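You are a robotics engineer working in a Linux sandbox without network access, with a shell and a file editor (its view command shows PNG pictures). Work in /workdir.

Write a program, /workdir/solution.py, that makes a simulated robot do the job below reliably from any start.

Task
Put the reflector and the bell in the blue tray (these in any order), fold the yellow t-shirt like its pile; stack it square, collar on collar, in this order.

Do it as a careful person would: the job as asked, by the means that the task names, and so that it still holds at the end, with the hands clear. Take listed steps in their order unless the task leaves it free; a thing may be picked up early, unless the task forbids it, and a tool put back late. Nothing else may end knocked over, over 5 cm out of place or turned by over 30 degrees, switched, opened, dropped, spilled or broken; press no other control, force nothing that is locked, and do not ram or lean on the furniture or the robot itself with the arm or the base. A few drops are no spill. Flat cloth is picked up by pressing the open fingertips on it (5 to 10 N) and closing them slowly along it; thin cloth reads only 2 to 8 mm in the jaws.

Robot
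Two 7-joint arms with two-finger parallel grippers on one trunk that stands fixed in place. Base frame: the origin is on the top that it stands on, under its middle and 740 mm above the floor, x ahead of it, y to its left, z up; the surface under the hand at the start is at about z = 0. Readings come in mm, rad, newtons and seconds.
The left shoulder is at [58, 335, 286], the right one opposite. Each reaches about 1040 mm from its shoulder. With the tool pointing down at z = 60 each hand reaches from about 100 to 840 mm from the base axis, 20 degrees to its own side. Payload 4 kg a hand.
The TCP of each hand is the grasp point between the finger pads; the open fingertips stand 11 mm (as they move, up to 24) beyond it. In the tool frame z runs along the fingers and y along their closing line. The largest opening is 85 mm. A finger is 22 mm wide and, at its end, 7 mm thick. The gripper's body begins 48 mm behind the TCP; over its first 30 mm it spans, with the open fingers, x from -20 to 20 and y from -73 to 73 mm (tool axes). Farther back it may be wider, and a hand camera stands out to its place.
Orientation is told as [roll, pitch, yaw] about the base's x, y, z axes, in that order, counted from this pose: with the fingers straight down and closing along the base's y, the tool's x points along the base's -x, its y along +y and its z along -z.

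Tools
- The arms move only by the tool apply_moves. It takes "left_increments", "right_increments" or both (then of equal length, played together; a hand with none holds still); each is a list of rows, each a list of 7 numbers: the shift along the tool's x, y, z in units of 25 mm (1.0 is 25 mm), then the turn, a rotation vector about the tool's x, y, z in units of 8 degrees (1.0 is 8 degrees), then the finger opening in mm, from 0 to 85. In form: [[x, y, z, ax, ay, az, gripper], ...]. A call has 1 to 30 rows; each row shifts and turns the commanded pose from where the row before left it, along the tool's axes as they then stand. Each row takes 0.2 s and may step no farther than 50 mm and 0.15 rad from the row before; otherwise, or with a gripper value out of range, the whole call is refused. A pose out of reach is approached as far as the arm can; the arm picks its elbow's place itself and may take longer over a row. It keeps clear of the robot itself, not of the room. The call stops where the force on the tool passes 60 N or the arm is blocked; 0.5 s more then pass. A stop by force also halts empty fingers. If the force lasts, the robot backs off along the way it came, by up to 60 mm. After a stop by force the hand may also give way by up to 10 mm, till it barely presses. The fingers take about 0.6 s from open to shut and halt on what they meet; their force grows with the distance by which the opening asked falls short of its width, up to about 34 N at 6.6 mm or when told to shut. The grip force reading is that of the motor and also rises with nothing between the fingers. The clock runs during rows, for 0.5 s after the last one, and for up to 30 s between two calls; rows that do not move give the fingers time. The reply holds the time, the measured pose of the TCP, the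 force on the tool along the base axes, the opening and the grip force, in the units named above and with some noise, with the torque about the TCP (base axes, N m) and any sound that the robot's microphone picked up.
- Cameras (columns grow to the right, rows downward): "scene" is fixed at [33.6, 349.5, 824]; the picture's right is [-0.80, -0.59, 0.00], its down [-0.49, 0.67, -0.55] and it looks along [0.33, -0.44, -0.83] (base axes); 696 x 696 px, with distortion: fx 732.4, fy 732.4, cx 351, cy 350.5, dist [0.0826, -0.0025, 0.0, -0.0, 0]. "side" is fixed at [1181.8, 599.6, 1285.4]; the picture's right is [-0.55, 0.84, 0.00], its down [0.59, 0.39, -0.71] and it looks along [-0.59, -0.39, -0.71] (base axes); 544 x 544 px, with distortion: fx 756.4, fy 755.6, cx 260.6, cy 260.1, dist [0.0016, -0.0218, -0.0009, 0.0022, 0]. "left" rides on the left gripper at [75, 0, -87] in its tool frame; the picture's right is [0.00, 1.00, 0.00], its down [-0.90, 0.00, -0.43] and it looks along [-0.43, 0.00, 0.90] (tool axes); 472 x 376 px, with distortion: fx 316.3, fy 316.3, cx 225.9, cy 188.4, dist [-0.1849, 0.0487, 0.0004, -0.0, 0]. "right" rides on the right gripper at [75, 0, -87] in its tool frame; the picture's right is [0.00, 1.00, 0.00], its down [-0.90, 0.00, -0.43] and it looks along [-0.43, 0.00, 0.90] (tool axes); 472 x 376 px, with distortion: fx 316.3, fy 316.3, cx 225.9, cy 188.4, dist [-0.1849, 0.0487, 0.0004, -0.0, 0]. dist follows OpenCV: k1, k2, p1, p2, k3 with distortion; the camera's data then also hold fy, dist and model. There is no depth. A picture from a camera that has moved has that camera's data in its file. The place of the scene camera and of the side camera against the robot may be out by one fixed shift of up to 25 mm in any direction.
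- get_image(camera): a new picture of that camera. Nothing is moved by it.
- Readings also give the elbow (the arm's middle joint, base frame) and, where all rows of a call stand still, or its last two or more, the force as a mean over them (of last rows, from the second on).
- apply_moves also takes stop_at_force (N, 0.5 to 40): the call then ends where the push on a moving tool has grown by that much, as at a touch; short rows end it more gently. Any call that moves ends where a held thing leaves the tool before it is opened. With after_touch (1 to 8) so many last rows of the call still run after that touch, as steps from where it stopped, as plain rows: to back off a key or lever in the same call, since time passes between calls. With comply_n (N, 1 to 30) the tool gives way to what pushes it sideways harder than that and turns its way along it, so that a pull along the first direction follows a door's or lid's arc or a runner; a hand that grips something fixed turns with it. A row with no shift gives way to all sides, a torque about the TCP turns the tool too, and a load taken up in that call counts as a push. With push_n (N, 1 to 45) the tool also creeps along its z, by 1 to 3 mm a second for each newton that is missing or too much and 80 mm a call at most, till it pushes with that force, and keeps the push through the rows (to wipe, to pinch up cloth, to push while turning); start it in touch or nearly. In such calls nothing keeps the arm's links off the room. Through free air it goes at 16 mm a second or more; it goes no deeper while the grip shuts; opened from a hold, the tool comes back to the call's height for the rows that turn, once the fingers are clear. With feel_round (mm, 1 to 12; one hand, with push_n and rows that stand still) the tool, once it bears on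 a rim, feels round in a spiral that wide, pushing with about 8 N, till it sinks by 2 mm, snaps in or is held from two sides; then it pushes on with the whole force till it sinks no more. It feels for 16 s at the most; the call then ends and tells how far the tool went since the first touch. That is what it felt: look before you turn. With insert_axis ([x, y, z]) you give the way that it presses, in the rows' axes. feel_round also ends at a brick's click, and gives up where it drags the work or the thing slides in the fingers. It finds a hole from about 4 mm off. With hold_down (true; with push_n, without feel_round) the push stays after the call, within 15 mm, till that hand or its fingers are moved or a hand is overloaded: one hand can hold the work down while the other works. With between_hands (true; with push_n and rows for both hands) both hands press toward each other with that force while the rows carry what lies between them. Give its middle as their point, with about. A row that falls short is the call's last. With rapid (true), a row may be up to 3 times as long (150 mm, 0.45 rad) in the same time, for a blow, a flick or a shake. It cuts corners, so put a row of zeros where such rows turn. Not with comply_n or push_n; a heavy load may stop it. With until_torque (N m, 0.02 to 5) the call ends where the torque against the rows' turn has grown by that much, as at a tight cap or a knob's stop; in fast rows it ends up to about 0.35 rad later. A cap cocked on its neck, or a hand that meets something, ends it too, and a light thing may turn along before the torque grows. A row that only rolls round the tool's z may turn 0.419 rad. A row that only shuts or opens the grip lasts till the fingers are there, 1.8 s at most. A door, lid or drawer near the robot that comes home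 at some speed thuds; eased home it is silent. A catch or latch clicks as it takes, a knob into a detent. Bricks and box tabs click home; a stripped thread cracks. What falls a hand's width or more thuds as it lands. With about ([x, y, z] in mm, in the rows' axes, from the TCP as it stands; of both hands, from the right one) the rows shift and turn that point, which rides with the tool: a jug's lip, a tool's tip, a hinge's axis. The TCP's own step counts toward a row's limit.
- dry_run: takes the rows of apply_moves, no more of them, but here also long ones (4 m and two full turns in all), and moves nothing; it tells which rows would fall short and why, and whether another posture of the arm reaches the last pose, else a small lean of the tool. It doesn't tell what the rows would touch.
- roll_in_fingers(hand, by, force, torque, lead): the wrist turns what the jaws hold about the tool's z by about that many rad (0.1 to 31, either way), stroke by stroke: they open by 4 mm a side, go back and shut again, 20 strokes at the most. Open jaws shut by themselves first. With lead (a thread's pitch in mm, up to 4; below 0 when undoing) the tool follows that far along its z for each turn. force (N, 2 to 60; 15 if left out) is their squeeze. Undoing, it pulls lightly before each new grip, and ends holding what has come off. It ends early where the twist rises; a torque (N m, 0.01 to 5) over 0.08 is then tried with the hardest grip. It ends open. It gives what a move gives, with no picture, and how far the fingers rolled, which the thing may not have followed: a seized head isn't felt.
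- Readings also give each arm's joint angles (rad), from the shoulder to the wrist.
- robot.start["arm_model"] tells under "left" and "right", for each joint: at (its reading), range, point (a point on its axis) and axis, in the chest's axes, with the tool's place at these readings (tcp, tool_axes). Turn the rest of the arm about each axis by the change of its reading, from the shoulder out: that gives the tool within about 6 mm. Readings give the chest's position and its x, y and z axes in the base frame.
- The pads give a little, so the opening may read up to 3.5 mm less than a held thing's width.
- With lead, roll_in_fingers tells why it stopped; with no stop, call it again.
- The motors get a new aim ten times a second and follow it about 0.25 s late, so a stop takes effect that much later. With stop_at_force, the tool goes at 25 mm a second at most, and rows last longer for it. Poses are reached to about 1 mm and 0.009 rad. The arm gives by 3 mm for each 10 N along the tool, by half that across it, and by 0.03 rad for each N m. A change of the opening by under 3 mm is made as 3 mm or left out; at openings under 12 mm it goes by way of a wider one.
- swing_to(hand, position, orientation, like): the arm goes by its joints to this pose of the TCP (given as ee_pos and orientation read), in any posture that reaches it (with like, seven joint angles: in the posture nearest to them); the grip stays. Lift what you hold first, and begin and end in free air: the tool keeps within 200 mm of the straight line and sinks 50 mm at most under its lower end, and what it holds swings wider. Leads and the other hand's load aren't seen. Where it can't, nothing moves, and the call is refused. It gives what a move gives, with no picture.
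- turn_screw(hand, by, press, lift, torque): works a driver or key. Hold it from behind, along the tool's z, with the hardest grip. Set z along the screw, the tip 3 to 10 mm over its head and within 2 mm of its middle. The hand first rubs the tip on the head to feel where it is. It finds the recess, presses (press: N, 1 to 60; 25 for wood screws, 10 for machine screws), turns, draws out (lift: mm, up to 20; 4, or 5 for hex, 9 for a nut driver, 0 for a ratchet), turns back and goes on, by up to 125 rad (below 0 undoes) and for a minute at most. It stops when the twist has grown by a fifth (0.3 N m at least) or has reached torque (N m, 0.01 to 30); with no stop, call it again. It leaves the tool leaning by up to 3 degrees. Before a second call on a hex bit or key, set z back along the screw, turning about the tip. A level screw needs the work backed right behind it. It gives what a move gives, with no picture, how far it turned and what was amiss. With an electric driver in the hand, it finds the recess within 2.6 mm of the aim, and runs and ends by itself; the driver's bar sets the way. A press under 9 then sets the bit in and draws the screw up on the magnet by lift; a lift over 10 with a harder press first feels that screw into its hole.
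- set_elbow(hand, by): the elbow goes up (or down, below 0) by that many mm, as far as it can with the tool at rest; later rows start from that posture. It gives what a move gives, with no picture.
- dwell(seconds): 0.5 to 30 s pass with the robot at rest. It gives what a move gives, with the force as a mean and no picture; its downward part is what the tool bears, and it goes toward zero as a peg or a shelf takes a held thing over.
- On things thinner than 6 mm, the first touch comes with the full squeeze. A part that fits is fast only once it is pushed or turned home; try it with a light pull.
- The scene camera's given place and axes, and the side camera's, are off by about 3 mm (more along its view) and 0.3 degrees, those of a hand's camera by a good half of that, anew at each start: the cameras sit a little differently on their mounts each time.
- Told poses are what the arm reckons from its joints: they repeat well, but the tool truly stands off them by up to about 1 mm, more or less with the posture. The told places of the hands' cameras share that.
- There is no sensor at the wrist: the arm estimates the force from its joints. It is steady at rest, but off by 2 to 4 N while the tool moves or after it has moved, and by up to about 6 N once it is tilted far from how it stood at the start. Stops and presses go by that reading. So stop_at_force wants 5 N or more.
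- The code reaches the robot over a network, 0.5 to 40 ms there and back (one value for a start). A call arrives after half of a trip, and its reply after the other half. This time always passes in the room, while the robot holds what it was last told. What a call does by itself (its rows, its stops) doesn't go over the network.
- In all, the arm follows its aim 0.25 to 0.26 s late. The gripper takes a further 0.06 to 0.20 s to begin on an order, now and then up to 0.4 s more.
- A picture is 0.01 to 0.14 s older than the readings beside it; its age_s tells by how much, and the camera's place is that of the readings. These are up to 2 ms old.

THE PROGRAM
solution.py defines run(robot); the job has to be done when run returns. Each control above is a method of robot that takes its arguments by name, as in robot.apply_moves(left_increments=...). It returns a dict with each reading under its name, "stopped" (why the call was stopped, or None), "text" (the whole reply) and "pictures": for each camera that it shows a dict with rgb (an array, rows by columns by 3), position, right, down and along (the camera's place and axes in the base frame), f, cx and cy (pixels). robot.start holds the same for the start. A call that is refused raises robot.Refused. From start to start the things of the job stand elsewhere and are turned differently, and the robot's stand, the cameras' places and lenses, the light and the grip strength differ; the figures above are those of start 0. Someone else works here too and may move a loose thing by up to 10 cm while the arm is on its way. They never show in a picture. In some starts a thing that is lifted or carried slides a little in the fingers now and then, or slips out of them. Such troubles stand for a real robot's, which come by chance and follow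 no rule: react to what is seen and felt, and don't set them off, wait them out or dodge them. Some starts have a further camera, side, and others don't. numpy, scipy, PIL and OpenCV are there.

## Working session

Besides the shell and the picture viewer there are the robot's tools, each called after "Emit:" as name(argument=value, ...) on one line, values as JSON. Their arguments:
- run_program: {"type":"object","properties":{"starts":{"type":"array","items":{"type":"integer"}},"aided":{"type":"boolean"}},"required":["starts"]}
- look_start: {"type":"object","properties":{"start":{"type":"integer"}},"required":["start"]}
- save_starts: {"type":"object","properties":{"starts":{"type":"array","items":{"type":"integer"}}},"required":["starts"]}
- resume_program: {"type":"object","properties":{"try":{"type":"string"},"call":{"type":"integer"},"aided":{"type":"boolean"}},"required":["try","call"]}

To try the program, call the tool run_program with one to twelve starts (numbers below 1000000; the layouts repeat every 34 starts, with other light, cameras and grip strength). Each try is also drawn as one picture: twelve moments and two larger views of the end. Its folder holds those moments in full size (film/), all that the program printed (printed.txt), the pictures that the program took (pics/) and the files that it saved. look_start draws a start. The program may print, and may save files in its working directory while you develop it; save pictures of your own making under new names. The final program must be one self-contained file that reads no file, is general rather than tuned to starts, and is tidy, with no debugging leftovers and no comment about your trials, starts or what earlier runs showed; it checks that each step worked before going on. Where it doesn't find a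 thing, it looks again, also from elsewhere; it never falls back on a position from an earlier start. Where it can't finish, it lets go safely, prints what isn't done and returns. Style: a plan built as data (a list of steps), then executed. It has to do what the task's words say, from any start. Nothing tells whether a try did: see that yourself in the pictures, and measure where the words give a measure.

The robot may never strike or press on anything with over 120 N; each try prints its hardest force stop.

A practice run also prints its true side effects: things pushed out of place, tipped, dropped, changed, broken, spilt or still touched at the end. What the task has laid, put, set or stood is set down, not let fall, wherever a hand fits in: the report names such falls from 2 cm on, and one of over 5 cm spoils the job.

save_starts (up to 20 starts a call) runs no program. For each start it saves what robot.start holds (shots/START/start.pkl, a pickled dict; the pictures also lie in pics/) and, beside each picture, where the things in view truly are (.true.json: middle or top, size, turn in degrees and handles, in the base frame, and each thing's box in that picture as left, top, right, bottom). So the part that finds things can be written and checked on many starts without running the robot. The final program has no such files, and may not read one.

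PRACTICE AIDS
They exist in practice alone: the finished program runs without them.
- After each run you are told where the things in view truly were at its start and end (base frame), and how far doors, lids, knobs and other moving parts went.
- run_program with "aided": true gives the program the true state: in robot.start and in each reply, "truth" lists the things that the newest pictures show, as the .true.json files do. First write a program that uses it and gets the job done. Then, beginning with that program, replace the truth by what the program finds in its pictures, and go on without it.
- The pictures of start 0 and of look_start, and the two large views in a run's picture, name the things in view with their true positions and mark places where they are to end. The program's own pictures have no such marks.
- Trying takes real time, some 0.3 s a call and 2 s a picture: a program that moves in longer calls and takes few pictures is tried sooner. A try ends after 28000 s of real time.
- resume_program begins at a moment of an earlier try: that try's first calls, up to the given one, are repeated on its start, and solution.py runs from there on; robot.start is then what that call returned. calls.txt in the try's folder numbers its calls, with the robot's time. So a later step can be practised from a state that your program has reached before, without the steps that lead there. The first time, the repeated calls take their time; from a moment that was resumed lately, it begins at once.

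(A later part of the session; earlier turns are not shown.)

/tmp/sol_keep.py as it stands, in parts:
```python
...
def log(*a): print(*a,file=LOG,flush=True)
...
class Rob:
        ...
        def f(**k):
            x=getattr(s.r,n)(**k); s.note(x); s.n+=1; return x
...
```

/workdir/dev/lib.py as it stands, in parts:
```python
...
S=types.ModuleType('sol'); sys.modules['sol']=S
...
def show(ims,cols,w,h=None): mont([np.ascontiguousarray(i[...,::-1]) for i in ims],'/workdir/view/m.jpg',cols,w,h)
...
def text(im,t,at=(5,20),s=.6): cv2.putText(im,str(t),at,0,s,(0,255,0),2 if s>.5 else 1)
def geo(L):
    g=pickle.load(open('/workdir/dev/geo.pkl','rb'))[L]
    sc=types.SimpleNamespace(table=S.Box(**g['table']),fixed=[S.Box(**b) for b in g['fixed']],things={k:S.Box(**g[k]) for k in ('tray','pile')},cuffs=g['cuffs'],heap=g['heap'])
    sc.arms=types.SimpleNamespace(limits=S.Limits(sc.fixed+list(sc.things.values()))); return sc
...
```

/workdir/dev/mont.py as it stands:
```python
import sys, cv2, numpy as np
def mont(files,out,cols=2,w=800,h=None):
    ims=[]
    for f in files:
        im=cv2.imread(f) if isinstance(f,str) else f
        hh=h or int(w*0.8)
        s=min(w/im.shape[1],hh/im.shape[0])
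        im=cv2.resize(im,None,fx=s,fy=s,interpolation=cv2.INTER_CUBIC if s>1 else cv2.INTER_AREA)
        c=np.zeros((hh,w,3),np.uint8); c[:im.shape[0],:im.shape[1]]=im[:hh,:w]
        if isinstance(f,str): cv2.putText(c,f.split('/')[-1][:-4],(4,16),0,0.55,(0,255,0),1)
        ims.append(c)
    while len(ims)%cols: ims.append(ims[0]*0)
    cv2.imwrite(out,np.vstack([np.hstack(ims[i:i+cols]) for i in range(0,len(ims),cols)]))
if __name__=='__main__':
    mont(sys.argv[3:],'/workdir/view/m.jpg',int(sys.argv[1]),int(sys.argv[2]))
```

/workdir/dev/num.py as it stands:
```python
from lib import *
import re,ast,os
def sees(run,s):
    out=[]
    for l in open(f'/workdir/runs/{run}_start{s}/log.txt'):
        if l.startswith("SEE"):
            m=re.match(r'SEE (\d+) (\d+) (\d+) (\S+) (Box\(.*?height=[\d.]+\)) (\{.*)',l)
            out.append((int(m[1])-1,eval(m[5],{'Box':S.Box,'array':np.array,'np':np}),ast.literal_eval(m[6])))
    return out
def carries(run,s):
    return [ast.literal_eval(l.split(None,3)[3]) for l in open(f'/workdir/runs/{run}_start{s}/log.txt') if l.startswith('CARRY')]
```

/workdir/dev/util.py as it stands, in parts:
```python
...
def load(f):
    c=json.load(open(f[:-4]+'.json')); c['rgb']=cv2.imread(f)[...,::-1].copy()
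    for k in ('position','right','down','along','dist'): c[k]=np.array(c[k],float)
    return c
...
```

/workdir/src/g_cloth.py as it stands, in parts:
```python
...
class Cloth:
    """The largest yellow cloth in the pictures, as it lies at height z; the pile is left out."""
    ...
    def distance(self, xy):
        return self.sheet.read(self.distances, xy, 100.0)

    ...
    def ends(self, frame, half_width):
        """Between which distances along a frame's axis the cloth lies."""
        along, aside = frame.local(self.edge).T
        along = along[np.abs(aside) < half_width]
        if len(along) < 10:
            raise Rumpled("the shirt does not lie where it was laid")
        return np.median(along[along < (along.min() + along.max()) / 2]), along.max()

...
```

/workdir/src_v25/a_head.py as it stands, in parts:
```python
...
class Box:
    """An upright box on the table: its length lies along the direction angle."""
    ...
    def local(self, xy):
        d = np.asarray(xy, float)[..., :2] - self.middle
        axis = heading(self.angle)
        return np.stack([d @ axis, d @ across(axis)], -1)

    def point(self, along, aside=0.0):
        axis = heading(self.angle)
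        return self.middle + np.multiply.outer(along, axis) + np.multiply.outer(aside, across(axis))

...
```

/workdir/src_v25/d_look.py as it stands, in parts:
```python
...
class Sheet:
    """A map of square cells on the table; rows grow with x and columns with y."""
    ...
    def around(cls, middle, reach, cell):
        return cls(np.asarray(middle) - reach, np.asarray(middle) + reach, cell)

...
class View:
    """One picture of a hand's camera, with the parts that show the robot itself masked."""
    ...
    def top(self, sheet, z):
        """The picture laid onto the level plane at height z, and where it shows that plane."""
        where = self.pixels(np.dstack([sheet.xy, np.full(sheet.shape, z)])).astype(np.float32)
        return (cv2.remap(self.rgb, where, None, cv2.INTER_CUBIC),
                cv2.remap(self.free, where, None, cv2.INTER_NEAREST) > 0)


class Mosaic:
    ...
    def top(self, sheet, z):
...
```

View /workdir/view/m.jpg

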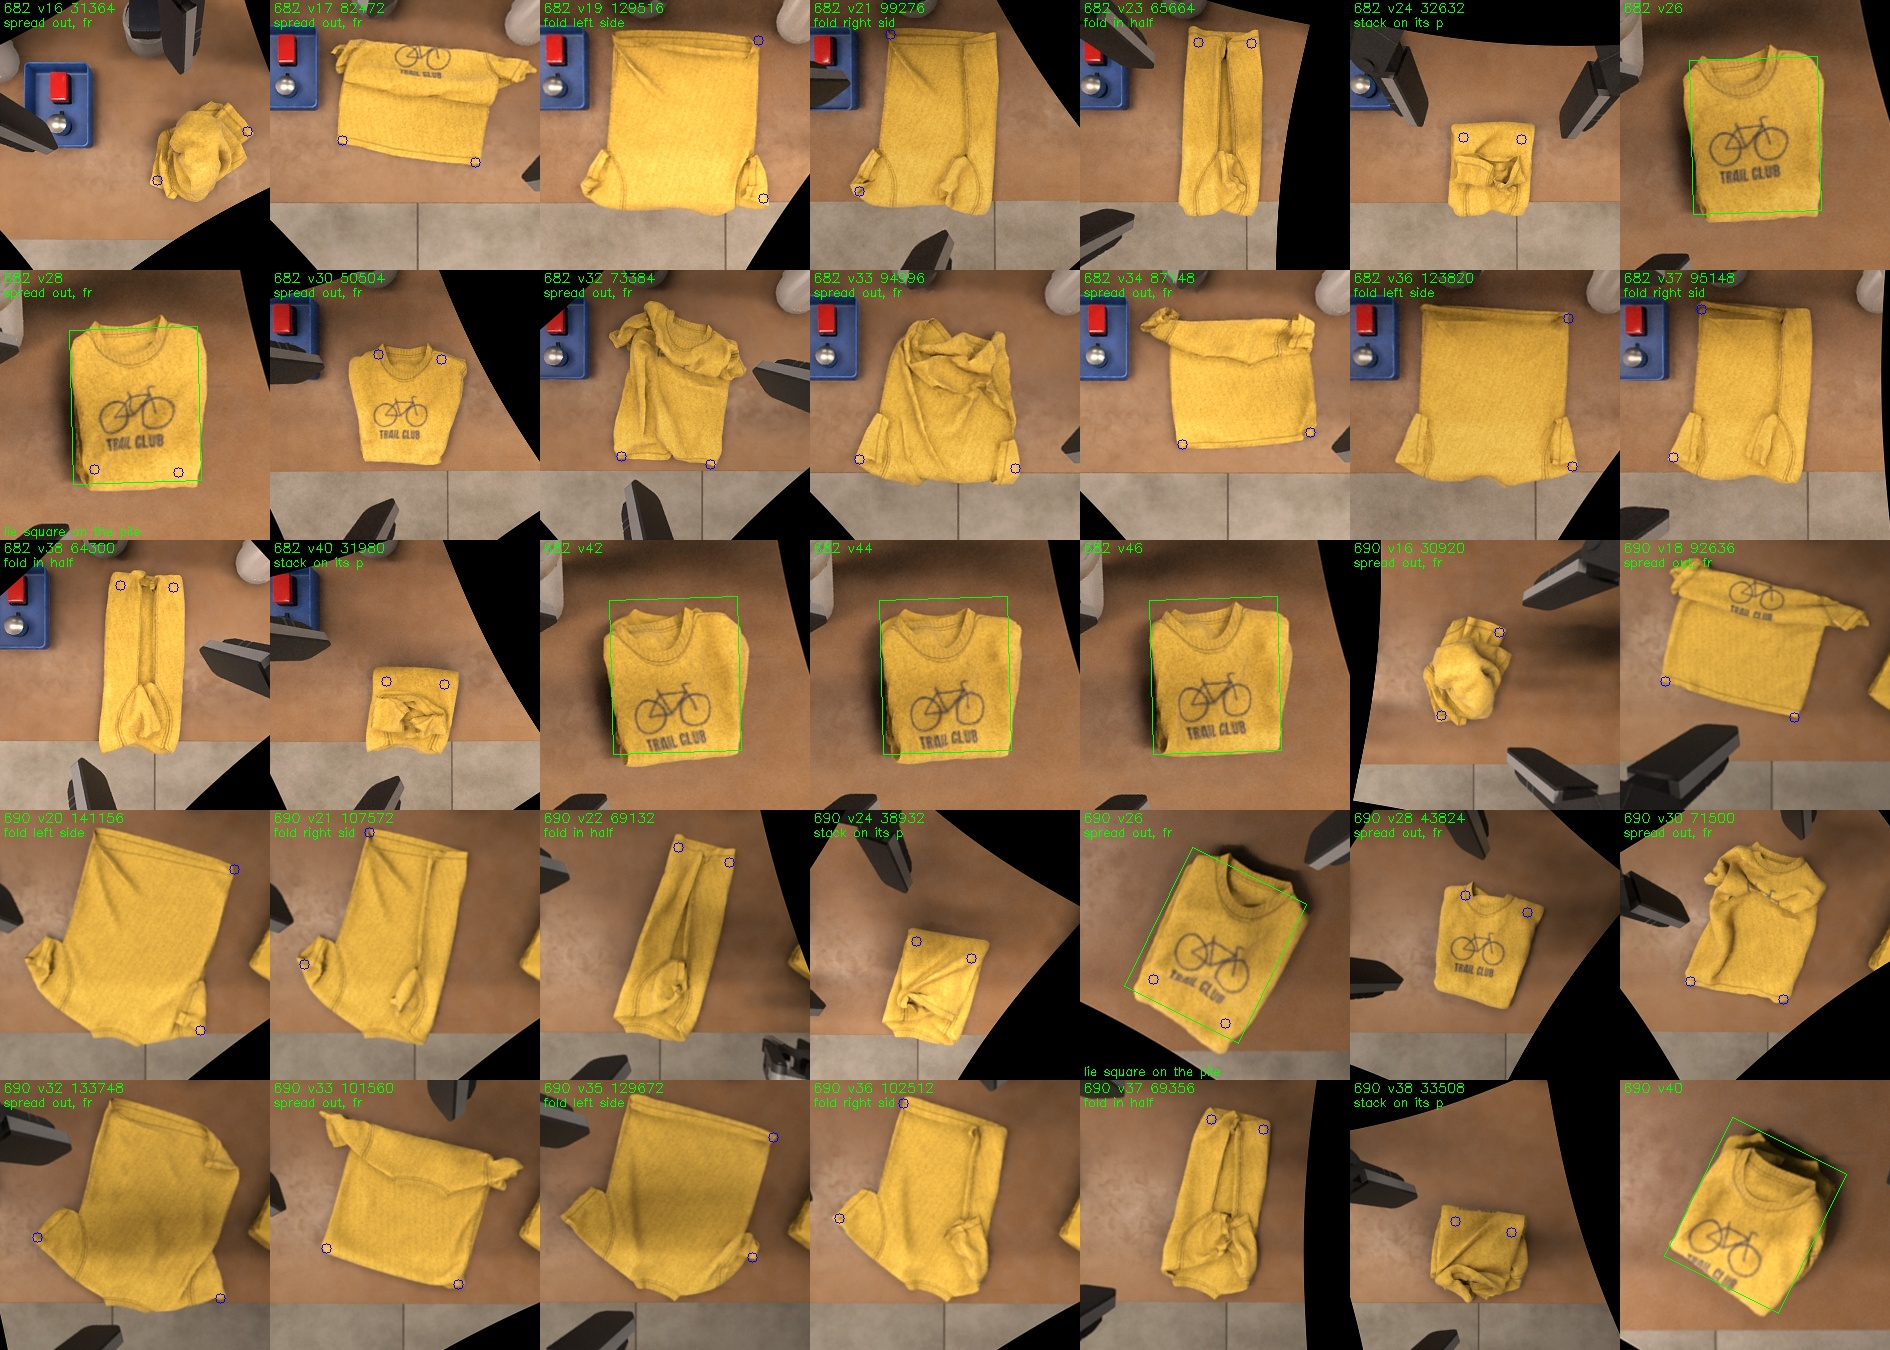

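```bash
cd /workdir/dev; cat > cal.py <<'EOF'
from lib import *
import glob,re,ast
PT=pickle.load(open('/workdir/dev/piles.pkl','rb'))
print(PT[10]); first=True
for d in sorted(glob.glob('/workdir/runs/02[2-5]_start*')):
    s=int(d.split('start')[-1]); T=PT.get(s%34)
    if not T: continue
    p=S.Box(np.array(T['centre'][:2]),np.radians(T['yaw']+90),229.,189.,42.)
    for l in open(d+'/log.txt'):
        if l.startswith('INSPECT'):
            m=re.match(r'INSPECT (\d+) (\[.*?\]) (\[.*?\]) (\[.*?\])',l); v=pickle.load(open(d+'/v%03d.pkl'%int(m[1]),'rb')); t=v['truth']['yellow t-shirt']
            if first: print(t); first=False
            c=p.local(np.array(t['corners'])); j=np.array(eval(m[4]))
            print(d[-12:],'neck',m[2],'true',(p.local(t['neck'])-[104,0]).round(),round(t['neck'][2]),'juts',j.astype(int),j.reshape(2,2).sum(1),'corners',c.round().astype(int).tolist(),t.get('size'),t['lies_open'],t['top_z'])
EOF
OMP_NUM_THREADS=1 python3 cal.py
```

```text
{'name': 'folded yellow t-shirt', 'centre': [389.0, 555.0, 31.0], 'size': [189.0, 229.0, 21.0], 'yaw': 63.0, 'tilt': 0, 'foot_top_z': [21.0, 42.0]}
{'name': 'yellow t-shirt', 'centre': [361.0, 341.0, 57.0], 'corners': [[223.0, 398.0, 54.0], [247.0, 248.0, 36.0], [446.0, 267.0, 57.0], [456.0, 434.0, 72.0]], 'top_z': 81.0, 'own_corners': [[309.0, 299.0, 43.0], [322.0, 360.0, 43.0], [299.0, 334.0, 55.0], [318.0, 342.0, 50.0]], 'lies_open': 0.28, 'neck': [221.0, 334.0, 40.0]}
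022_start477 neck [1.0, 26.0] true [19. 26.] 40 juts [22  5 19 15] [27. 34.] corners [[124, -38], [92, 111], [-105, 82], [-107, -86]] None 0.28 81.0
022_start477 neck [1.0, 26.0] true [19. 26.] 39 juts [21 13 19 15] [34. 34.] corners [[123, -39], [92, 111], [-119, 75], [-113, -86]] None 0.29 78.0
022_start477 neck [9.0, 30.0] true [23. 27.] 36 juts [28 12 17 16] [40. 33.] corners [[143, -22], [96, 111], [-118, 75], [-108, -84]] None 0.29 77.0
022_start477 neck [9.0, 5.0] true [25. 10.] 34 juts [25 12 11 15] [37. 26.] corners [[144, -42], [98, 104], [-113, 73], [-110, -87]] None 0.29 83.0
022_start480 neck [3.0, -10.0] true [ 11. -14.] 42 juts [17  5  0 20] [22. 20.] corners [[91, -108], [108, 82], [-74, 79], [-98, -86]] None 0.28 80.0
022_start480 neck [5.0, -11.0] true [ 11. -14.] 42 juts [17 -2  0 21] [15. 21.] corners [[91, -108], [108, 82], [-77, 78], [-102, -83]] None 0.28 79.0
022_start480 neck [6.0, -8.0] true [ 12. -14.] 42 juts [17  5  0 20] [22. 20.] corners [[91, -109], [109, 82], [-74, 79], [-101, -84]] None 0.28 78.0
022_start487 neck [7.0, -3.0] true [ 15. -13.] 41 juts [10  6  2 21] [16. 23.] corners [[108, 77], [-104, 92], [-93, -89], [94, -115]] None 0.29 80.0
022_start487 neck [7.0, -3.0] true [ 15. -13.] 41 juts [10  6  0 21] [16. 21.] corners [[108, 77], [-105, 92], [-95, -89], [94, -115]] None 0.3 79.0
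022_start487 neck [15.0, -4.0] true [ 19. -15.] 31 juts [18  6  1 22] [24. 23.] corners [[119, 75], [-92, 97], [-89, -89], [98, -116]] None 0.29 77.0
022_start496 neck [21.0, 24.0] true [23. 13.] 27 juts [19  5  7 13] [24. 20.] corners [[117, 91], [-82, 95], [-108, -73], [105, -85]] None 0.3 85.0
022_start496 neck [16.0, 17.0] true [21. 13.] 27 juts [18 10  8  8] [28. 16.] corners [[116, 92], [-88, 96], [-113, -73], [105, -83]] None 0.3 79.0
022_start496 neck [21.0, 20.0] true [22. 15.] 20 juts [28  6 14  6] [34. 20.] corners [[120, 92], [-85, 96], [-110, -74], [111, -78]] None 0.3 77.0
022_start496 neck [22.0, -6.0] true [24. -6.] 16 juts [29  7  9 14] [36. 23.] corners [[123, 77], [-75, 91], [-112, -74], [103, -100]] None 0.3 82.0
022_start500 neck [-3.0, -18.0] true [  6. -22.] 43 juts [10  9 10 15] [19. 25.] corners [[76, 105], [-88, 73], [-83, -86], [125, -73]] None 0.26 84.0
022_start500 neck [-4.0, -17.0] true [  6. -22.] 43 juts [10 10 10 15] [20. 25.] corners [[76, 105], [-99, 68], [-83, -88], [125, -73]] None 0.27 81.0
022_start500 neck [-0.0, -17.0] true [  8. -21.] 43 juts [12  9 10 15] [21. 25.] corners [[76, 105], [-98, 69], [-81, -89], [128, -73]] None 0.27 82.0
022_start500 neck [0.0, 8.0] true [12.  3.] 42 juts [15  9 20 14] [24. 34.] corners [[132, -50], [72, 116], [-101, 73], [-82, -84]] None 0.27 81.0
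022_start508 neck [-8.0, 30.0] true [ 3. 24.] 55 juts [ 8  3 10  1] [11. 11.] corners [[91, -96], [90, 99], [-92, 78], [-99, -83]] None 0.27 77.0
022_start508 neck [-9.0, 31.0] true [ 2. 24.] 55 juts [ 8  3 10 -1] [11.  9.] corners [[91, -96], [90, 99], [-96, 79], [-101, -84]] None 0.27 77.0
022_start508 neck [-2.0, 32.0] true [ 4. 25.] 53 juts [10  3  8  1] [13.  9.] corners [[91, -96], [93, 98], [-91, 80], [-98, -85]] None 0.27 79.0
022_start508 neck [1.0, 2.0] true [10. -0.] 48 juts [12  3 -4 11] [15.  7.] corners [[104, 79], [-81, 81], [-102, -85], [83, -111]] None 0.27 85.0
022_start513 neck [15.0, -3.0] true [22. -9.] 32 juts [20  6  6  7] [26. 13.] corners [[111, 90], [-105, 79], [-93, -84], [120, -81]] None 0.29 84.0
022_start513 neck [13.0, 1.0] true [23. -9.] 32 juts [20  6  3  7] [26. 10.] corners [[111, 90], [-105, 79], [-93, -84], [120, -81]] None 0.29 84.0
022_start513 neck [15.0, -3.0] true [23. -9.] 32 juts [20  6  6  8] [26. 14.] corners [[111, 90], [-110, 82], [-95, -83], [120, -81]] None 0.29 82.0
022_start519 neck [-1.0, -4.0] true [14.  0.] 40 juts [12 10  0 14] [22. 14.] corners [[98, -85], [105, 84], [-95, 81], [-110, -82]] None 0.29 78.0
022_start519 neck [5.0, -4.0] true [18. -1.] 37 juts [18 10  0 15] [28. 15.] corners [[113, -78], [109, 85], [-90, 83], [-108, -81]] None 0.3 78.0
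022_start519 neck [3.0, -1.0] true [17. -0.] 37 juts [17  9  0 13] [26. 13.] corners [[112, -76], [109, 85], [-94, 84], [-114, -85]] None 0.3 76.0
022_start524 neck [1.0, 11.0] true [22.  8.] 36 juts [20 14  0  6] [34.  6.] corners [[111, -97], [111, 86], [-112, 83], [-109, -79]] None 0.3 76.0
022_start524 neck [8.0, 12.0] true [23.  9.] 26 juts [21 14 -1  5] [35.  4.] corners [[115, -97], [116, 84], [-106, 85], [-103, -81]] None 0.29 75.0
022_start524 neck [6.0, 10.0] true [23.  8.] 29 juts [20 14 -1  6] [34.  5.] corners [[112, -97], [116, 84], [-115, 85], [-109, -79]] None 0.3 73.0
022_start525 neck [9.0, -11.0] true [ 18. -11.] 36 juts [20  9 -6 26] [29. 20.] corners [[112, 84], [-86, 85], [-111, -81], [102, -99]] None 0.3 78.0
022_start525 neck [17.0, -10.0] true [ 20. -11.] 28 juts [23 10 -6 26] [33. 20.] corners [[117, 84], [-77, 84], [-106, -85], [120, -88]] None 0.3 76.0
022_start525 neck [18.0, -10.0] true [ 20. -11.] 28 juts [23  9 -5 26] [32. 21.] corners [[117, 84], [-77, 84], [-107, -86], [120, -88]] None 0.3 76.0
022_start531 neck [13.0, -7.0] true [15. -1.] 36 juts [16  5 -2 21] [21. 19.] corners [[106, -99], [114, 85], [-79, 87], [-99, -79]] None 0.28 78.0
022_start531 neck [18.0, -3.0] true [16.  3.] 32 juts [19  5 -2 21] [24. 19.] corners [[112, -96], [115, 88], [-75, 88], [-94, -81]] None 0.29 77.0
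022_start531 neck [17.0, -3.0] true [17.  3.] 32 juts [19  5  0 21] [24. 21.] corners [[112, -96], [115, 88], [-80, 87], [-100, -82]] None 0.29 76.0
022_start536 neck [-11.0, 24.0] true [-22.  -4.] 47 juts [-7  7 17 19] [ 0. 36.] corners [[69, -86], [76, 83], [-115, 87], [-120, -70]] None 0.26 92.0
022_start536 neck [1.0, 30.0] true [-18.  -6.] 43 juts [-9  4 17 19] [-5. 36.] corners [[78, -86], [87, 80], [-112, 84], [-110, -73]] None 0.27 84.0
022_start536 neck [5.0, 2.0] true [-18.  -6.] 43 juts [-8  8 17 19] [ 0. 36.] corners [[75, -88], [84, 83], [-117, 85], [-114, -75]] None 0.27 82.0
023_start546 neck [-8.0, -22.0] true [ -2. -25.] 43 juts [ 6  2 15 30] [ 8. 45.] corners [[101, 76], [-109, 91], [-110, -74], [76, -128]] None 0.31 76.0
023_start546 neck [-8.0, -9.0] true [  1. -13.] 43 juts [ 6  2 19 22] [ 8. 41.] corners [[100, 89], [-112, 93], [-107, -73], [81, -118]] None 0.31 79.0
023_start548 neck [-7.0, 35.0] true [ 3. 30.] 43 juts [12  8 11 13] [20. 24.] corners [[105, -74], [114, 82], [-104, 78], [-104, -84]] None 0.28 76.0
023_start548 neck [-4.0, 6.0] true [11.  8.] 42 juts [14  8 -1 13] [22. 12.] corners [[101, -98], [102, 86], [-97, 76], [-108, -85]] None 0.28 75.0
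023_start555 neck [-9.0, 1.0] true [ 3. -4.] 43 juts [ 0 15  9  3] [15. 12.] corners [[94, -99], [87, 104], [-123, 79], [-91, -90]] None 0.3 78.0
023_start559 neck [-21.0, 13.0] true [-12.  15.] 56 juts [-4  9  4 19] [ 5. 23.] corners [[66, 105], [-102, 89], [-112, -84], [92, -63]] None 0.27 78.0
023_start559 neck [-20.0, 7.0] true [-10.  11.] 54 juts [-3  9  2 19] [ 6. 21.] corners [[68, 104], [-102, 89], [-115, -84], [91, -70]] None 0.27 78.0
023_start585 neck [9.0, 11.0] true [24.  9.] 30 juts [26 14 13  5] [40. 18.] corners [[100, 102], [-121, 75], [-108, -82], [121, -84]] None 0.31 79.0
023_start587 neck [8.0, -1.0] true [18. -4.] 37 juts [20 10  7 11] [30. 18.] corners [[122, -82], [109, 96], [-120, 79], [-118, -86]] None 0.31 74.0
023_start591 neck [-31.0, 13.0] true [-24.  12.] 43 juts [-14  12   9  15] [-2. 24.] corners [[60, 97], [-126, 77], [-115, -90], [71, -74]] None 0.27 80.0
023_start591 neck [-31.0, 4.0] true [-24.   7.] 43 juts [-14  12   8  15] [-2. 23.] corners [[62, 93], [-125, 76], [-117, -90], [78, -70]] None 0.27 79.0
023_start602 neck [-5.0, -6.0] true [ 2. -8.] 43 juts [ 4  8  2 16] [12. 18.] corners [[87, 89], [-113, 80], [-100, -91], [95, -101]] None 0.28 77.0
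023_start604 neck [-34.0, 2.0] true [-27.   3.] 56 juts [-14  12   8  11] [-2. 19.] corners [[71, -76], [51, 101], [-111, 80], [-106, -91]] None 0.25 82.0
023_start607 neck [-18.0, 57.0] true [-10.  58.] 43 juts [ 1 14 21 10] [15. 31.] corners [[95, -33], [87, 113], [-119, 79], [-112, -92]] None 0.27 80.0
023_start607 neck [-12.0, 37.0] true [-1. 30.] 43 juts [ 6 15 10 11] [21. 21.] corners [[94, -65], [101, 85], [-110, 78], [-120, -93]] None 0.28 80.0
023_start607 neck [-5.0, 11.0] true [6. 8.] 43 juts [ 6 15 -1 11] [21. 10.] corners [[88, 84], [-99, 77], [-125, -93], [91, -86]] None 0.28 83.0
024_start614 neck [6.0, 41.0] true [ 1. 32.] 43 juts [11  6 15 14] [17. 29.] corners [[101, -86], [115, 86], [-112, 73], [-112, -86]] None 0.29 74.0
024_start614 neck [8.0, 19.0] true [ 9. 16.] 43 juts [19  6 15 14] [25. 29.] corners [[109, -88], [87, 111], [-108, 72], [-114, -87]] None 0.3 80.0
024_start614 neck [11.0, 12.0] true [ 9. 10.] 43 juts [19  6 11 14] [25. 25.] corners [[109, -98], [90, 108], [-101, 78], [-114, -87]] None 0.3 86.0
024_start616 neck [-2.0, 33.0] true [ 1. 27.] 43 juts [ 2  5  3 17] [ 7. 20.] corners [[107, -52], [107, 80], [-107, 87], [-108, -84]] None 0.28 82.0
024_start616 neck [2.0, -0.0] true [ 6. -3.] 43 juts [ 4  5  1 34] [ 9. 35.] corners [[103, -81], [116, 50], [-93, 83], [-113, -84]] None 0.28 79.0
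024_start617 neck [-3.0, 25.0] true [ 7. 28.] 43 juts [ 9 18 21  5] [27. 26.] corners [[107, -55], [85, 113], [-126, 81], [-107, -86]] None 0.3 75.0
024_start617 neck [-1.0, 5.0] true [11. 10.] 43 juts [ 8 15 13  5] [23. 18.] corners [[103, -77], [86, 104], [-118, 81], [-108, -86]] None 0.29 79.0
024_start620 neck [17.0, 24.0] true [17. 21.] 33 juts [19  9 14 14] [28. 28.] corners [[98, 108], [-109, 71], [-98, -84], [113, -85]] None 0.29 78.0
024_start620 neck [18.0, 1.0] true [19.  2.] 33 juts [18  8  8 15] [26. 23.] corners [[102, 98], [-104, 70], [-102, -85], [114, -98]] None 0.29 77.0
024_start625 neck [-12.0, 14.0] true [-12.  17.] 43 juts [-6 23 17 14] [17. 31.] corners [[61, 109], [-137, 77], [-134, -91], [108, -36]] None 0.3 74.0
024_start625 neck [-13.0, 7.0] true [-10.  11.] 43 juts [-3 24 15 15] [21. 30.] corners [[65, 106], [-136, 76], [-134, -91], [110, -41]] None 0.3 73.0
024_start627 neck [4.0, 22.0] true [ 1. 16.] 43 juts [ 7 12  9 12] [19. 21.] corners [[86, 104], [-111, 87], [-111, -79], [104, -69]] None 0.29 75.0
024_start627 neck [3.0, 1.0] true [5. 2.] 43 juts [ 7 12  4 12] [19. 16.] corners [[85, 100], [-115, 77], [-113, -79], [108, -76]] None 0.29 78.0
024_start629 neck [-2.0, 44.0] true [-6. 39.] 43 juts [ 0  8 27  5] [ 8. 32.] corners [[75, 122], [-117, 85], [-94, -79], [104, -49]] None 0.28 75.0
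024_start629 neck [7.0, 5.0] true [ 4. 10.] 43 juts [11  7  5  5] [18. 10.] corners [[83, 106], [-105, 84], [-101, -81], [104, -79]] None 0.28 77.0
024_start632 neck [12.0, -26.0] true [  6. -23.] 43 juts [ 8  8  1 14] [16. 15.] corners [[90, 69], [-105, 87], [-123, -83], [108, -102]] None 0.29 74.0
024_start632 neck [18.0, -11.0] true [12. -4.] 43 juts [15  6  5 13] [21. 18.] corners [[96, 80], [-108, 88], [-119, -83], [114, -84]] None 0.31 74.0
024_start636 neck [9.0, 25.0] true [ 6. 23.] 43 juts [12  9 19 14] [21. 33.] corners [[118, -52], [83, 115], [-111, 78], [-104, -86]] None 0.29 74.0
024_start636 neck [10.0, 6.0] true [10.  8.] 42 juts [12 10 13 15] [22. 28.] corners [[123, -62], [82, 111], [-108, 78], [-104, -86]] None 0.28 77.0
024_start638 neck [-9.0, 9.0] true [-14.   0.] 43 juts [-17  21  14  13] [ 4. 27.] corners [[78, -95], [64, 105], [-120, 77], [-118, -90]] None 0.28 79.0
024_start644 neck [15.0, 26.0] true [15. 22.] 44 juts [22  5 15  4] [27. 19.] corners [[137, -31], [95, 107], [-109, 81], [-110, -78]] None 0.29 79.0
024_start644 neck [17.0, 6.0] true [21.  2.] 41 juts [23  5  7  5] [28. 12.] corners [[123, -68], [96, 98], [-102, 81], [-113, -79]] None 0.29 80.0
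024_start645 neck [-2.0, 19.0] true [ 1. 19.] 43 juts [ 8 13 20 16] [21. 36.] corners [[109, -66], [67, 112], [-121, 78], [-121, -83]] None 0.31 73.0
024_start645 neck [-0.0, 7.0] true [ 7. 10.] 43 juts [10 13 14 16] [23. 30.] corners [[109, -78], [73, 107], [-113, 84], [-123, -83]] None 0.31 73.0
025_start647 neck [-6.0, -6.0] true [-10. -13.] 43 juts [-6 16 -3 11] [10.  8.] corners [[92, 76], [-115, 76], [-131, -74], [89, -89]] None 0.27 75.0
025_start647 neck [-11.0, 7.0] true [-7. -6.] 44 juts [-6 15 -4 14] [ 9. 10.] corners [[103, 41], [-99, 86], [-128, -83], [68, -110]] None 0.27 87.0
025_start649 neck [-9.0, -38.0] true [-23. -40.] 43 juts [-4 10 -3 17] [ 6. 14.] corners [[86, 79], [-110, 89], [-124, -79], [96, -90]] None 0.27 78.0
025_start649 neck [-7.0, -12.0] true [-12. -17.] 43 juts [-4  9 13  9] [ 5. 22.] corners [[83, 104], [-112, 91], [-122, -75], [100, -73]] None 0.28 80.0
025_start652 neck [-1.0, -27.0] true [ -9. -32.] 43 juts [-5 11  3 14] [ 6. 17.] corners [[84, -107], [93, 75], [-99, 81], [-112, -87]] None 0.27 80.0
025_start652 neck [-1.0, -9.0] true [ -1. -17.] 43 juts [-2  9  2  8] [ 7. 10.] corners [[82, -100], [88, 92], [-103, 82], [-114, -77]] None 0.28 79.0
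025_start656 neck [-20.0, 8.0] true [-14.   8.] 44 juts [-8 14  1  9] [ 6. 10.] corners [[77, 94], [-109, 79], [-115, -81], [72, -87]] None 0.25 79.0
025_start656 neck [-10.0, 11.0] true [-7. 11.] 43 juts [-8  7  3  8] [-1. 11.] corners [[81, 97], [-106, 73], [-104, -88], [85, -86]] None 0.25 79.0
025_start658 neck [-8.0, 11.0] true [-16.   7.] 45 juts [-10   8   2   5] [-2.  7.] corners [[72, -91], [87, 88], [-104, 102], [-113, -80]] None 0.27 80.0
025_start660 neck [11.0, 48.0] true [-3. 53.] 43 juts [12 10 14  8] [22. 22.] corners [[114, -43], [109, 100], [-112, 79], [-105, -67]] None 0.26 81.0
025_start660 neck [13.0, 32.0] true [ 7. 30.] 43 juts [17  4  8 14] [21. 22.] corners [[112, -70], [98, 100], [-109, 79], [-108, -68]] None 0.27 80.0
025_start660 neck [15.0, 8.0] true [10. 19.] 43 juts [17  4 -2 14] [21. 12.] corners [[109, -79], [98, 97], [-106, 78], [-109, -69]] None 0.27 81.0
025_start662 neck [-3.0, 2.0] true [-12.  -6.] 43 juts [-4 16  6 10] [12. 16.] corners [[82, -83], [85, 82], [-120, 82], [-125, -83]] None 0.28 80.0
025_start662 neck [-39.0, 5.0] true [-38.  13.] 61 juts [-4 20 10 10] [16. 20.] corners [[58, -71], [58, 94], [-124, 86], [-123, -90]] None 0.25 81.0
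025_start662 neck [-27.0, 7.0] true [-30.  14.] 58 juts [-4 15  8 10] [11. 18.] corners [[68, -70], [58, 95], [-122, 79], [-110, -91]] None 0.25 81.0
025_start662 neck [-18.0, 11.0] true [-26.  16.] 56 juts [-4 11  7 10] [ 7. 17.] corners [[74, -71], [59, 95], [-120, 77], [-102, -94]] None 0.25 83.0
025_start667 neck [-3.0, -10.0] true [ -3. -15.] 44 juts [ 0 23  7 17] [23. 24.] corners [[88, 95], [-124, 83], [-140, -79], [82, -107]] None 0.32 74.0
025_start667 neck [8.0, -22.0] true [ 15. -16.] 44 juts [ 6 14 -1 19] [20. 18.] corners [[102, 80], [-111, 78], [-126, -73], [99, -97]] None 0.3 81.0
025_start667 neck [5.0, -8.0] true [ 18. -12.] 46 juts [ 8 14 -1 20] [22. 19.] corners [[104, 84], [-113, 79], [-127, -73], [99, -94]] None 0.31 81.0
025_start668 neck [26.0, 44.0] true [-13. 104.] 9 juts [14  7 33  2] [21. 35.] corners [[103, -37], [67, 139], [-119, 54], [-24, -63]] None 0.25 87.0
025_start668 neck [37.0, 27.0] true [-15. 107.] 7 juts [19  6 32  2] [25. 34.] corners [[113, -33], [71, 138], [-118, 50], [-26, -69]] None 0.26 80.0
025_start668 neck [23.0, 20.0] true [ -6. 107.] 9 juts [24  7 31  2] [31. 33.] corners [[131, 13], [82, 130], [-112, 44], [-21, -76]] None 0.27 85.0
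025_start668 neck [-16.0, 21.0] true [-10.  18.] 43 juts [-5  9 11  2] [ 4. 13.] corners [[77, 93], [-110, 91], [-118, -91], [89, -72]] None 0.28 72.0
025_start668 neck [-14.0, 5.0] true [-5.  4.] 43 juts [-5 10  5  8] [ 5. 13.] corners [[79, 89], [-106, 91], [-120, -91], [87, -84]] None 0.28 73.0
025_start668 neck [-12.0, 5.0] true [-5.  4.] 43 juts [-5  9  7  8] [ 4. 15.] corners [[80, 89], [-105, 92], [-120, -90], [87, -85]] None 0.28 74.0
025_start671 neck [-2.0, -16.0] true [ -5. -19.] 43 juts [-2 16 10 18] [14. 28.] corners [[94, -99], [89, 80], [-112, 99], [-129, -95]] None 0.32 76.0
025_start671 neck [-1.0, -6.0] true [-2. -9.] 43 juts [ 0 14 14 18] [14. 32.] corners [[91, -96], [90, 90], [-114, 99], [-127, -95]] None 0.33 76.0
```

```bash
cd /workdir/dev; cat > len.py <<'EOF'
from num import *
import glob
PT=pickle.load(open('/workdir/dev/piles.pkl','rb')); R=[]
def ld(d,k):
    v=S.View.__new__(S.View); v.__dict__.update(pickle.load(open(d+'/v%03d.pkl'%(k+1),'rb'))); return v
for d in sorted(glob.glob('/workdir/runs/02[2-5]_start*')):
    s=int(d.split('start')[-1]); run=d.split('/')[-1][:3]; T=PT.get(s%34)
    if not T: continue
    p=S.Box(np.array(T['centre'][:2]),np.radians(T['yaw']+90),229.,189.,42.); E=iter(sees(run,s)); step=''; rec={}; npass=0
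    table=geo(s%34).table
    def emit():
        if {'strip','pack','fin','flat'}<=set(rec):
            fk,ff,ft=rec['flat']; sk,_,st=rec['strip']; k,fr,pt=rec['pack']; t=rec['fin']
            arc=lambda n,f: f.local(n)[0]+max(0,-n[2])
            v=ld(d,k); c=S.Cloth([v],np.array(pt['centre'][:2]),14.,p); fold,far=c.ends(fr,50)
            cs=S.Cloth([ld(d,sk)],np.array(st['centre'][:2]),7.,p); sfar=cs.ends(fr,70)[1]
            cc=p.local(np.array(t['corners'])); fin=p.local(t['neck'])[0]-np.sort(cc[:,0])[:2].mean()
            edge=next(a for a in range(250,900,2) if table.distance(fr.point(a))>0 or a>890)
            row=[arc(ft['neck'],ff),arc(st['neck'],fr),st['neck'][2],sfar,edge,fr.local(np.array(st['own_corners'][:2]))[:,0].mean(),arc(pt['neck'],fr),far,fold,arc(pt['neck'],fr)-fold,fin]
            R.append([s,npass]+row); print(run,s,npass,' '.join('%6.0f'%x for x in row))
    for l in open(d+'/log.txt'):
        if l.startswith('STEP'):
            step=l
            if 'spread' in l: emit(); rec={}; npass+=1
        if l.startswith('SEE'):
            e=next(E)
            if 'left side' in step and 'flat' not in rec: rec['flat']=e
            if 'in half' in step: rec['strip']=e
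            if 'stack the' in step and 'pack' not in rec: rec['pack']=e
        if l.startswith('INSPECT'): rec['fin']=ld(d,int(l.split()[1])-1).truth['yellow t-shirt']
    emit()
print('           flatL stripL  neckz   sfar   edge  hemc  packN    far   fold  packL   final')
R=np.array(R); np.save('/tmp/len.npy',R); print(R[:,2:].mean(0).round(),R[:,2:].std(0).round(1)); print(np.corrcoef(R[:,2:].T)[-1].round(2))
EOF
OMP_NUM_THREADS=1 python3 len.py
```

```text
023 546 1    430    439    -36    413    380     12    426    402    202    224    214
023 548 1    429    429    -13    423    398     11    421    411    207    214    217
023 555 1    426    419      2    430    678     27    413    415    199    214    214
023 559 1    432    435     -9    429    416     21    413    420    215    198    202
023 585 1    440    440    -22    416    398     24    439    415    195    243    243
023 587 1    429    427      1    432    420     13    426    430    188    238    242
023 591 1    432    433     -5    428    418     16    419    420    219    200    201
023 602 1    437    439    -17    423    414     16    428    426    208    220    213
023 604 1    407    419    -48    377    350     24    421    372    221    199    185
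023 607 1    435    434     -2    432    420     19    420    426    212    208    222
024 614 1    440    442    -47    408    376     25    437    402    201    236    220
024 616 1    405    429      2    436    430     44    417    427    206    212    213
024 617 1    444    441    -23    415    394     20    444    417    209    235    229
024 620 1    434    435     -6    431    414     13    435    430    204    231    226
024 625 1    443    444    -26    418    400     18    438    417    204    234    230
024 627 1    432    424      0    434    422     11    418    423    202    217    223
024 629 1    409    429      2    434    444     25    424    432    218    206    211
024 632 1    438    436    -60    389    366     13    435    388    205    229    229
024 636 1    428    428      1    440    428      7    421    437    204    217    220
024 638 1    417    431    -45    389    366     33    430    377    203    226    209
024 644 1    429    429      2    437    450     16    424    434    200    225    233
024 645 1    428    428      4    438    444      8    424    432    202    222    228
025 647 1    428    431      0    439    422     16    431    440    218    213    217
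025 647 2    422    441     -4    442    422     14    443    444    227    216    211
025 649 1    409    422     -7    413    402     51    420    416    206    214    209
025 652 1    442    427    -36    398    374     19    428    410    211    216    212
025 656 1    401    409      2    412    430     40    409    414    200    208    202
025 658 1    433    416    -17    402    382     33    417    412    214    202    196
025 660 1    426    425      2    436    426      6    426    433    213    213    222
025 662 1    435    433      1    437    424     26    432    434    211    221    215
025 662 2    405    407      3    413    420     33    406    415    224    182    189
025 667 1    440    439    -12    423    416     17    430    419    193    237    233
025 667 2    420    441     -7    433    428     32    436    429    200    236    242
025 668 1    443    440    -38    406    386     25    440    402    211    229    164
025 668 2    425    429    -24    407    390     30    430    409    211    219    212
025 671 1    434    435      2    441    438     31    435    436    215    220    222
           flatL stripL  neckz   sfar   edge  hemc  packN    far   fold  packL   final
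[428. 431. -13. 422. 416.  22. 427. 419. 208. 219. 216.] [11.8  8.9 17.7 16.3 50.3 10.3  9.3 16.1  8.6 13.2 15.9]
[ 0.31  0.39  0.19  0.4   0.13 -0.33  0.35  0.38 -0.62  0.65  1.  ]
```

```bash
cd /workdir/dev; cat > zoom.py <<'EOF'
# zoom.py RUN start:view ...
from lib import *
import os,glob
run=sys.argv[1]; W=int(os.environ.get('W',600)); ims=[]
for a in sys.argv[2:]:
    s,k=a.split(':'); v=S.View.__new__(S.View); v.__dict__.update(pickle.load(open(f'/workdir/runs/{run}_start{s}/v%03d.pkl'%(int(k)+1),'rb')))
    st=pickle.load(open(sorted(glob.glob(f'/workdir/runs/{run}_start{s}/state*.pkl'))[-1],'rb')); pl=S.Box(**st['place'])
    sh=S.Sheet.around(pl.point(200),260,520/W); im=np.ascontiguousarray(v.top(sh,5.)[0]); text(im,a); ims.append(im)
show(ims,int(os.environ.get('C',3)),W,W)
EOF
OMP_NUM_THREADS=1 python3 zoom.py 026 682:17 682:34 682:36 690:18 690:33 690:35; grep -A8 "^CARRY" ../runs/026_start682/log.txt | grep -v VIEW | cut -c1-230 | sed -n '9,17p;72,90p'
```

```text
55 apply_moves t 132.5 real 32 None [('l', [217.7, 302.7, 114.4], [0.0, 0.1, 1.1], 34.0), ('r', [183.7, -66.3, 115.4], [0.1, 0.0, -1.3], 33.6)] elb 59.0 12.0
--
CARRY 58 0.9 {'left': [362.0, 215.0, 1.0, 96.0, -1.0, 15.0, 118.0, 234.0, 10.0, 96.0, -32.0, 10.0], 'right': [315.0, -69.0, 1.0, -99.0, -1.0, -7.0, 92.0, -69.0, 10.0, -93.0, -30.0, -5.0]}
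59 apply_moves t 151.6 real 10 None [('l', [429.9, 168.1, 358.6], [-0.1, -1.2, -0.2], 36.3), ('r', [315.3, -60.9, 95.4], [-1.0, 0.3, 0.5], 36.8)] elb 26.0 52.0
60 apply_moves t 154.1 real 4 None [('l', [363.5, 197.3, 95.2], [-2.2, 0.5, -2.6], 36.3), ('r', [315.3, -61.0, 95.4], [-1.0, 0.4, 0.3], 36.8)] elb 47.0 52.0
61 apply_moves t 155.8 real 4 None [('l', [362.8, 210.2, 40.1], [-1.9, 0.1, -1.8], 36.3), ('r', [316.0, -66.6, 39.3], [-0.7, 0.1, -0.1], 36.8)] elb 42.0 49.0
62 apply_moves t 158.8 real 33 None [('l', [362.9, 210.8, 27.9], [-2.6, -0.5, 5.6], 2.1), ('r', [315.7, -67.6, 26.6], [-0.5, -0.1, 3.2], 2.1)] elb 42.0 49.0
63 apply_moves t 166.0 real 72 None [('l', [138.0, 233.0, 35.8], [1.0, 0.9, 0.3], 2.1), ('r', [110.0, -70.3, 35.8], [0.0, 0.8, -0.3], 2.1)] elb 81.0 117.0
64 apply_moves t 166.8 real 9 None [('l', [131.6, 230.9, 30.6], [-2.0, 1.1, 0.8], 2.1), ('r', [105.3, -66.8, 30.3], [0.9, -0.2, 0.3], 2.1)] elb 82.0 118.0
139 apply_moves t 375.2 real 3 None [('l', [213.5, 149.4, 38.5], [-0.5, 3.1, -1.0], 36.8), ('r', [193.4, 9.0, 39.9], [1.0, 0.2, 0.7], 35.6)] elb 102.0 93.0
140 apply_moves t 378.6 real 23 None [('l', [214.7, 148.6, 27.9], [-1.8, -2.5, 9.7], 2.3), ('r', [194.4, 9.5, 27.5], [1.3, -0.5, 4.6], 6.4)] elb 107.0 91.0
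141 apply_moves t 384.6 real 61 None [('l', [162.1, 158.8, 28.1], [2.0, 0.8, 7.6], 2.3), ('r', [140.7, 10.0, 35.9], [2.4, 0.5, 8.2], 2.8)] elb 91.0 118.0
142 apply_moves t 387.0 real 26 None [('l', [234.2, 193.0, 114.6], [0.2, 1.9, -2.2], 34.5), ('r', [162.3, 12.8, 122.3], [0.0, 0.9, -2.1], 33.6)] elb 58.0 116.0
CARRIED True
143 apply_moves t 393.9 real 15 None [('l', [480.8, 124.4, 319.9], [-2.4, 0.1, -0.8], 85.1), ('r', [509.2, -165.2, 405.6], [0.4, 1.0, -0.2], 33.6)] elb 61.0 32.0
144 apply_moves t 396.1 real 3 None [('l', [355.1, 14.9, 513.6], [-0.7, 0.8, -2.9], 85.1), ('r', [509.3, -165.2, 405.5], [0.3, 1.0, -0.2], 33.6)] elb 47.0 32.0
--
CARRY 147 1.2 {'left': [431.0, 141.0, 1.0, 250.0, -5.0, -14.0, 118.0, 234.0, 10.0, 248.0, -25.0, 18.0], 'right': [414.0, -50.0, 1.0, -95.0, 0.0, -0.0, 92.0, -69.0, 10.0, -95.0, -30.0, 3.0]}
148 apply_moves t 407.5 real 9 None [('l', [437.6, 156.8, 96.2], [-0.5, -0.2, -2.6], 36.3), ('r', [413.8, -49.3, 96.5], [-0.5, -0.7, -0.1], 36.8)] elb 21.0 88.0
149 apply_moves t 408.4 real 5 None [('l', [433.3, 144.9, 39.7], [-1.0, 1.4, -3.4], 36.3), ('r', [413.5, -49.7, 39.2], [0.0, 0.8, 1.1], 36.8)] elb 28.0 86.0
150 apply_moves t 411.3 real 32 None [('l', [432.7, 144.1, 28.8], [-2.8, 1.7, 5.1], 2.1), ('r', [413.7, -50.2, 25.9], [0.5, 0.0, 2.6], 2.8)] elb 29.0 86.0
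151 apply_moves t 412.9 real 9 None [('l', [417.2, 164.2, 243.1], [-1.1, 0.8, -1.8], 2.1), ('r', [396.0, -52.3, 244.4], [0.4, -0.4, -0.6], 2.8)] elb 9.0 75.0
152 apply_moves t 414.8 real 8 stopped in row 2 (right hand): the force on the tool changed by as much as was asked; the commanded pose now lies on the row's line, as far along as the tool got [('l', [418.0, 186.0, 245.6], [-0.8, 
153 apply_moves t 420.1 real 25 None [('l', [126.5, 197.5, 30.6], [-1.3, 0.4, -1.5], 2.1), ('r', [106.6, -41.1, 30.5], [1.0, 3.0, -0.6], 2.3)] elb 36.0 153.0
154 apply_moves t 422.6 real 9 None [('l', [166.0, 170.4, 115.1], [-1.4, -0.1, -1.6], 34.0), ('r', [151.7, -45.0, 115.1], [0.2, 0.7, -1.6], 33.6)] elb 31.0 144.0
CARRIED True
--
CARRY 157 0.9 {'left': [439.0, 215.0, 1.0, 252.0, -7.0, -21.0, 162.0, 338.0, 10.0, 256.0, -35.0, -12.0], 'right': [421.0, -119.0, 1.0, -93.0, -0.0, -7.0, 126.0, -76.0, 10.0, -94.0, -16.0, -6.0]}
```

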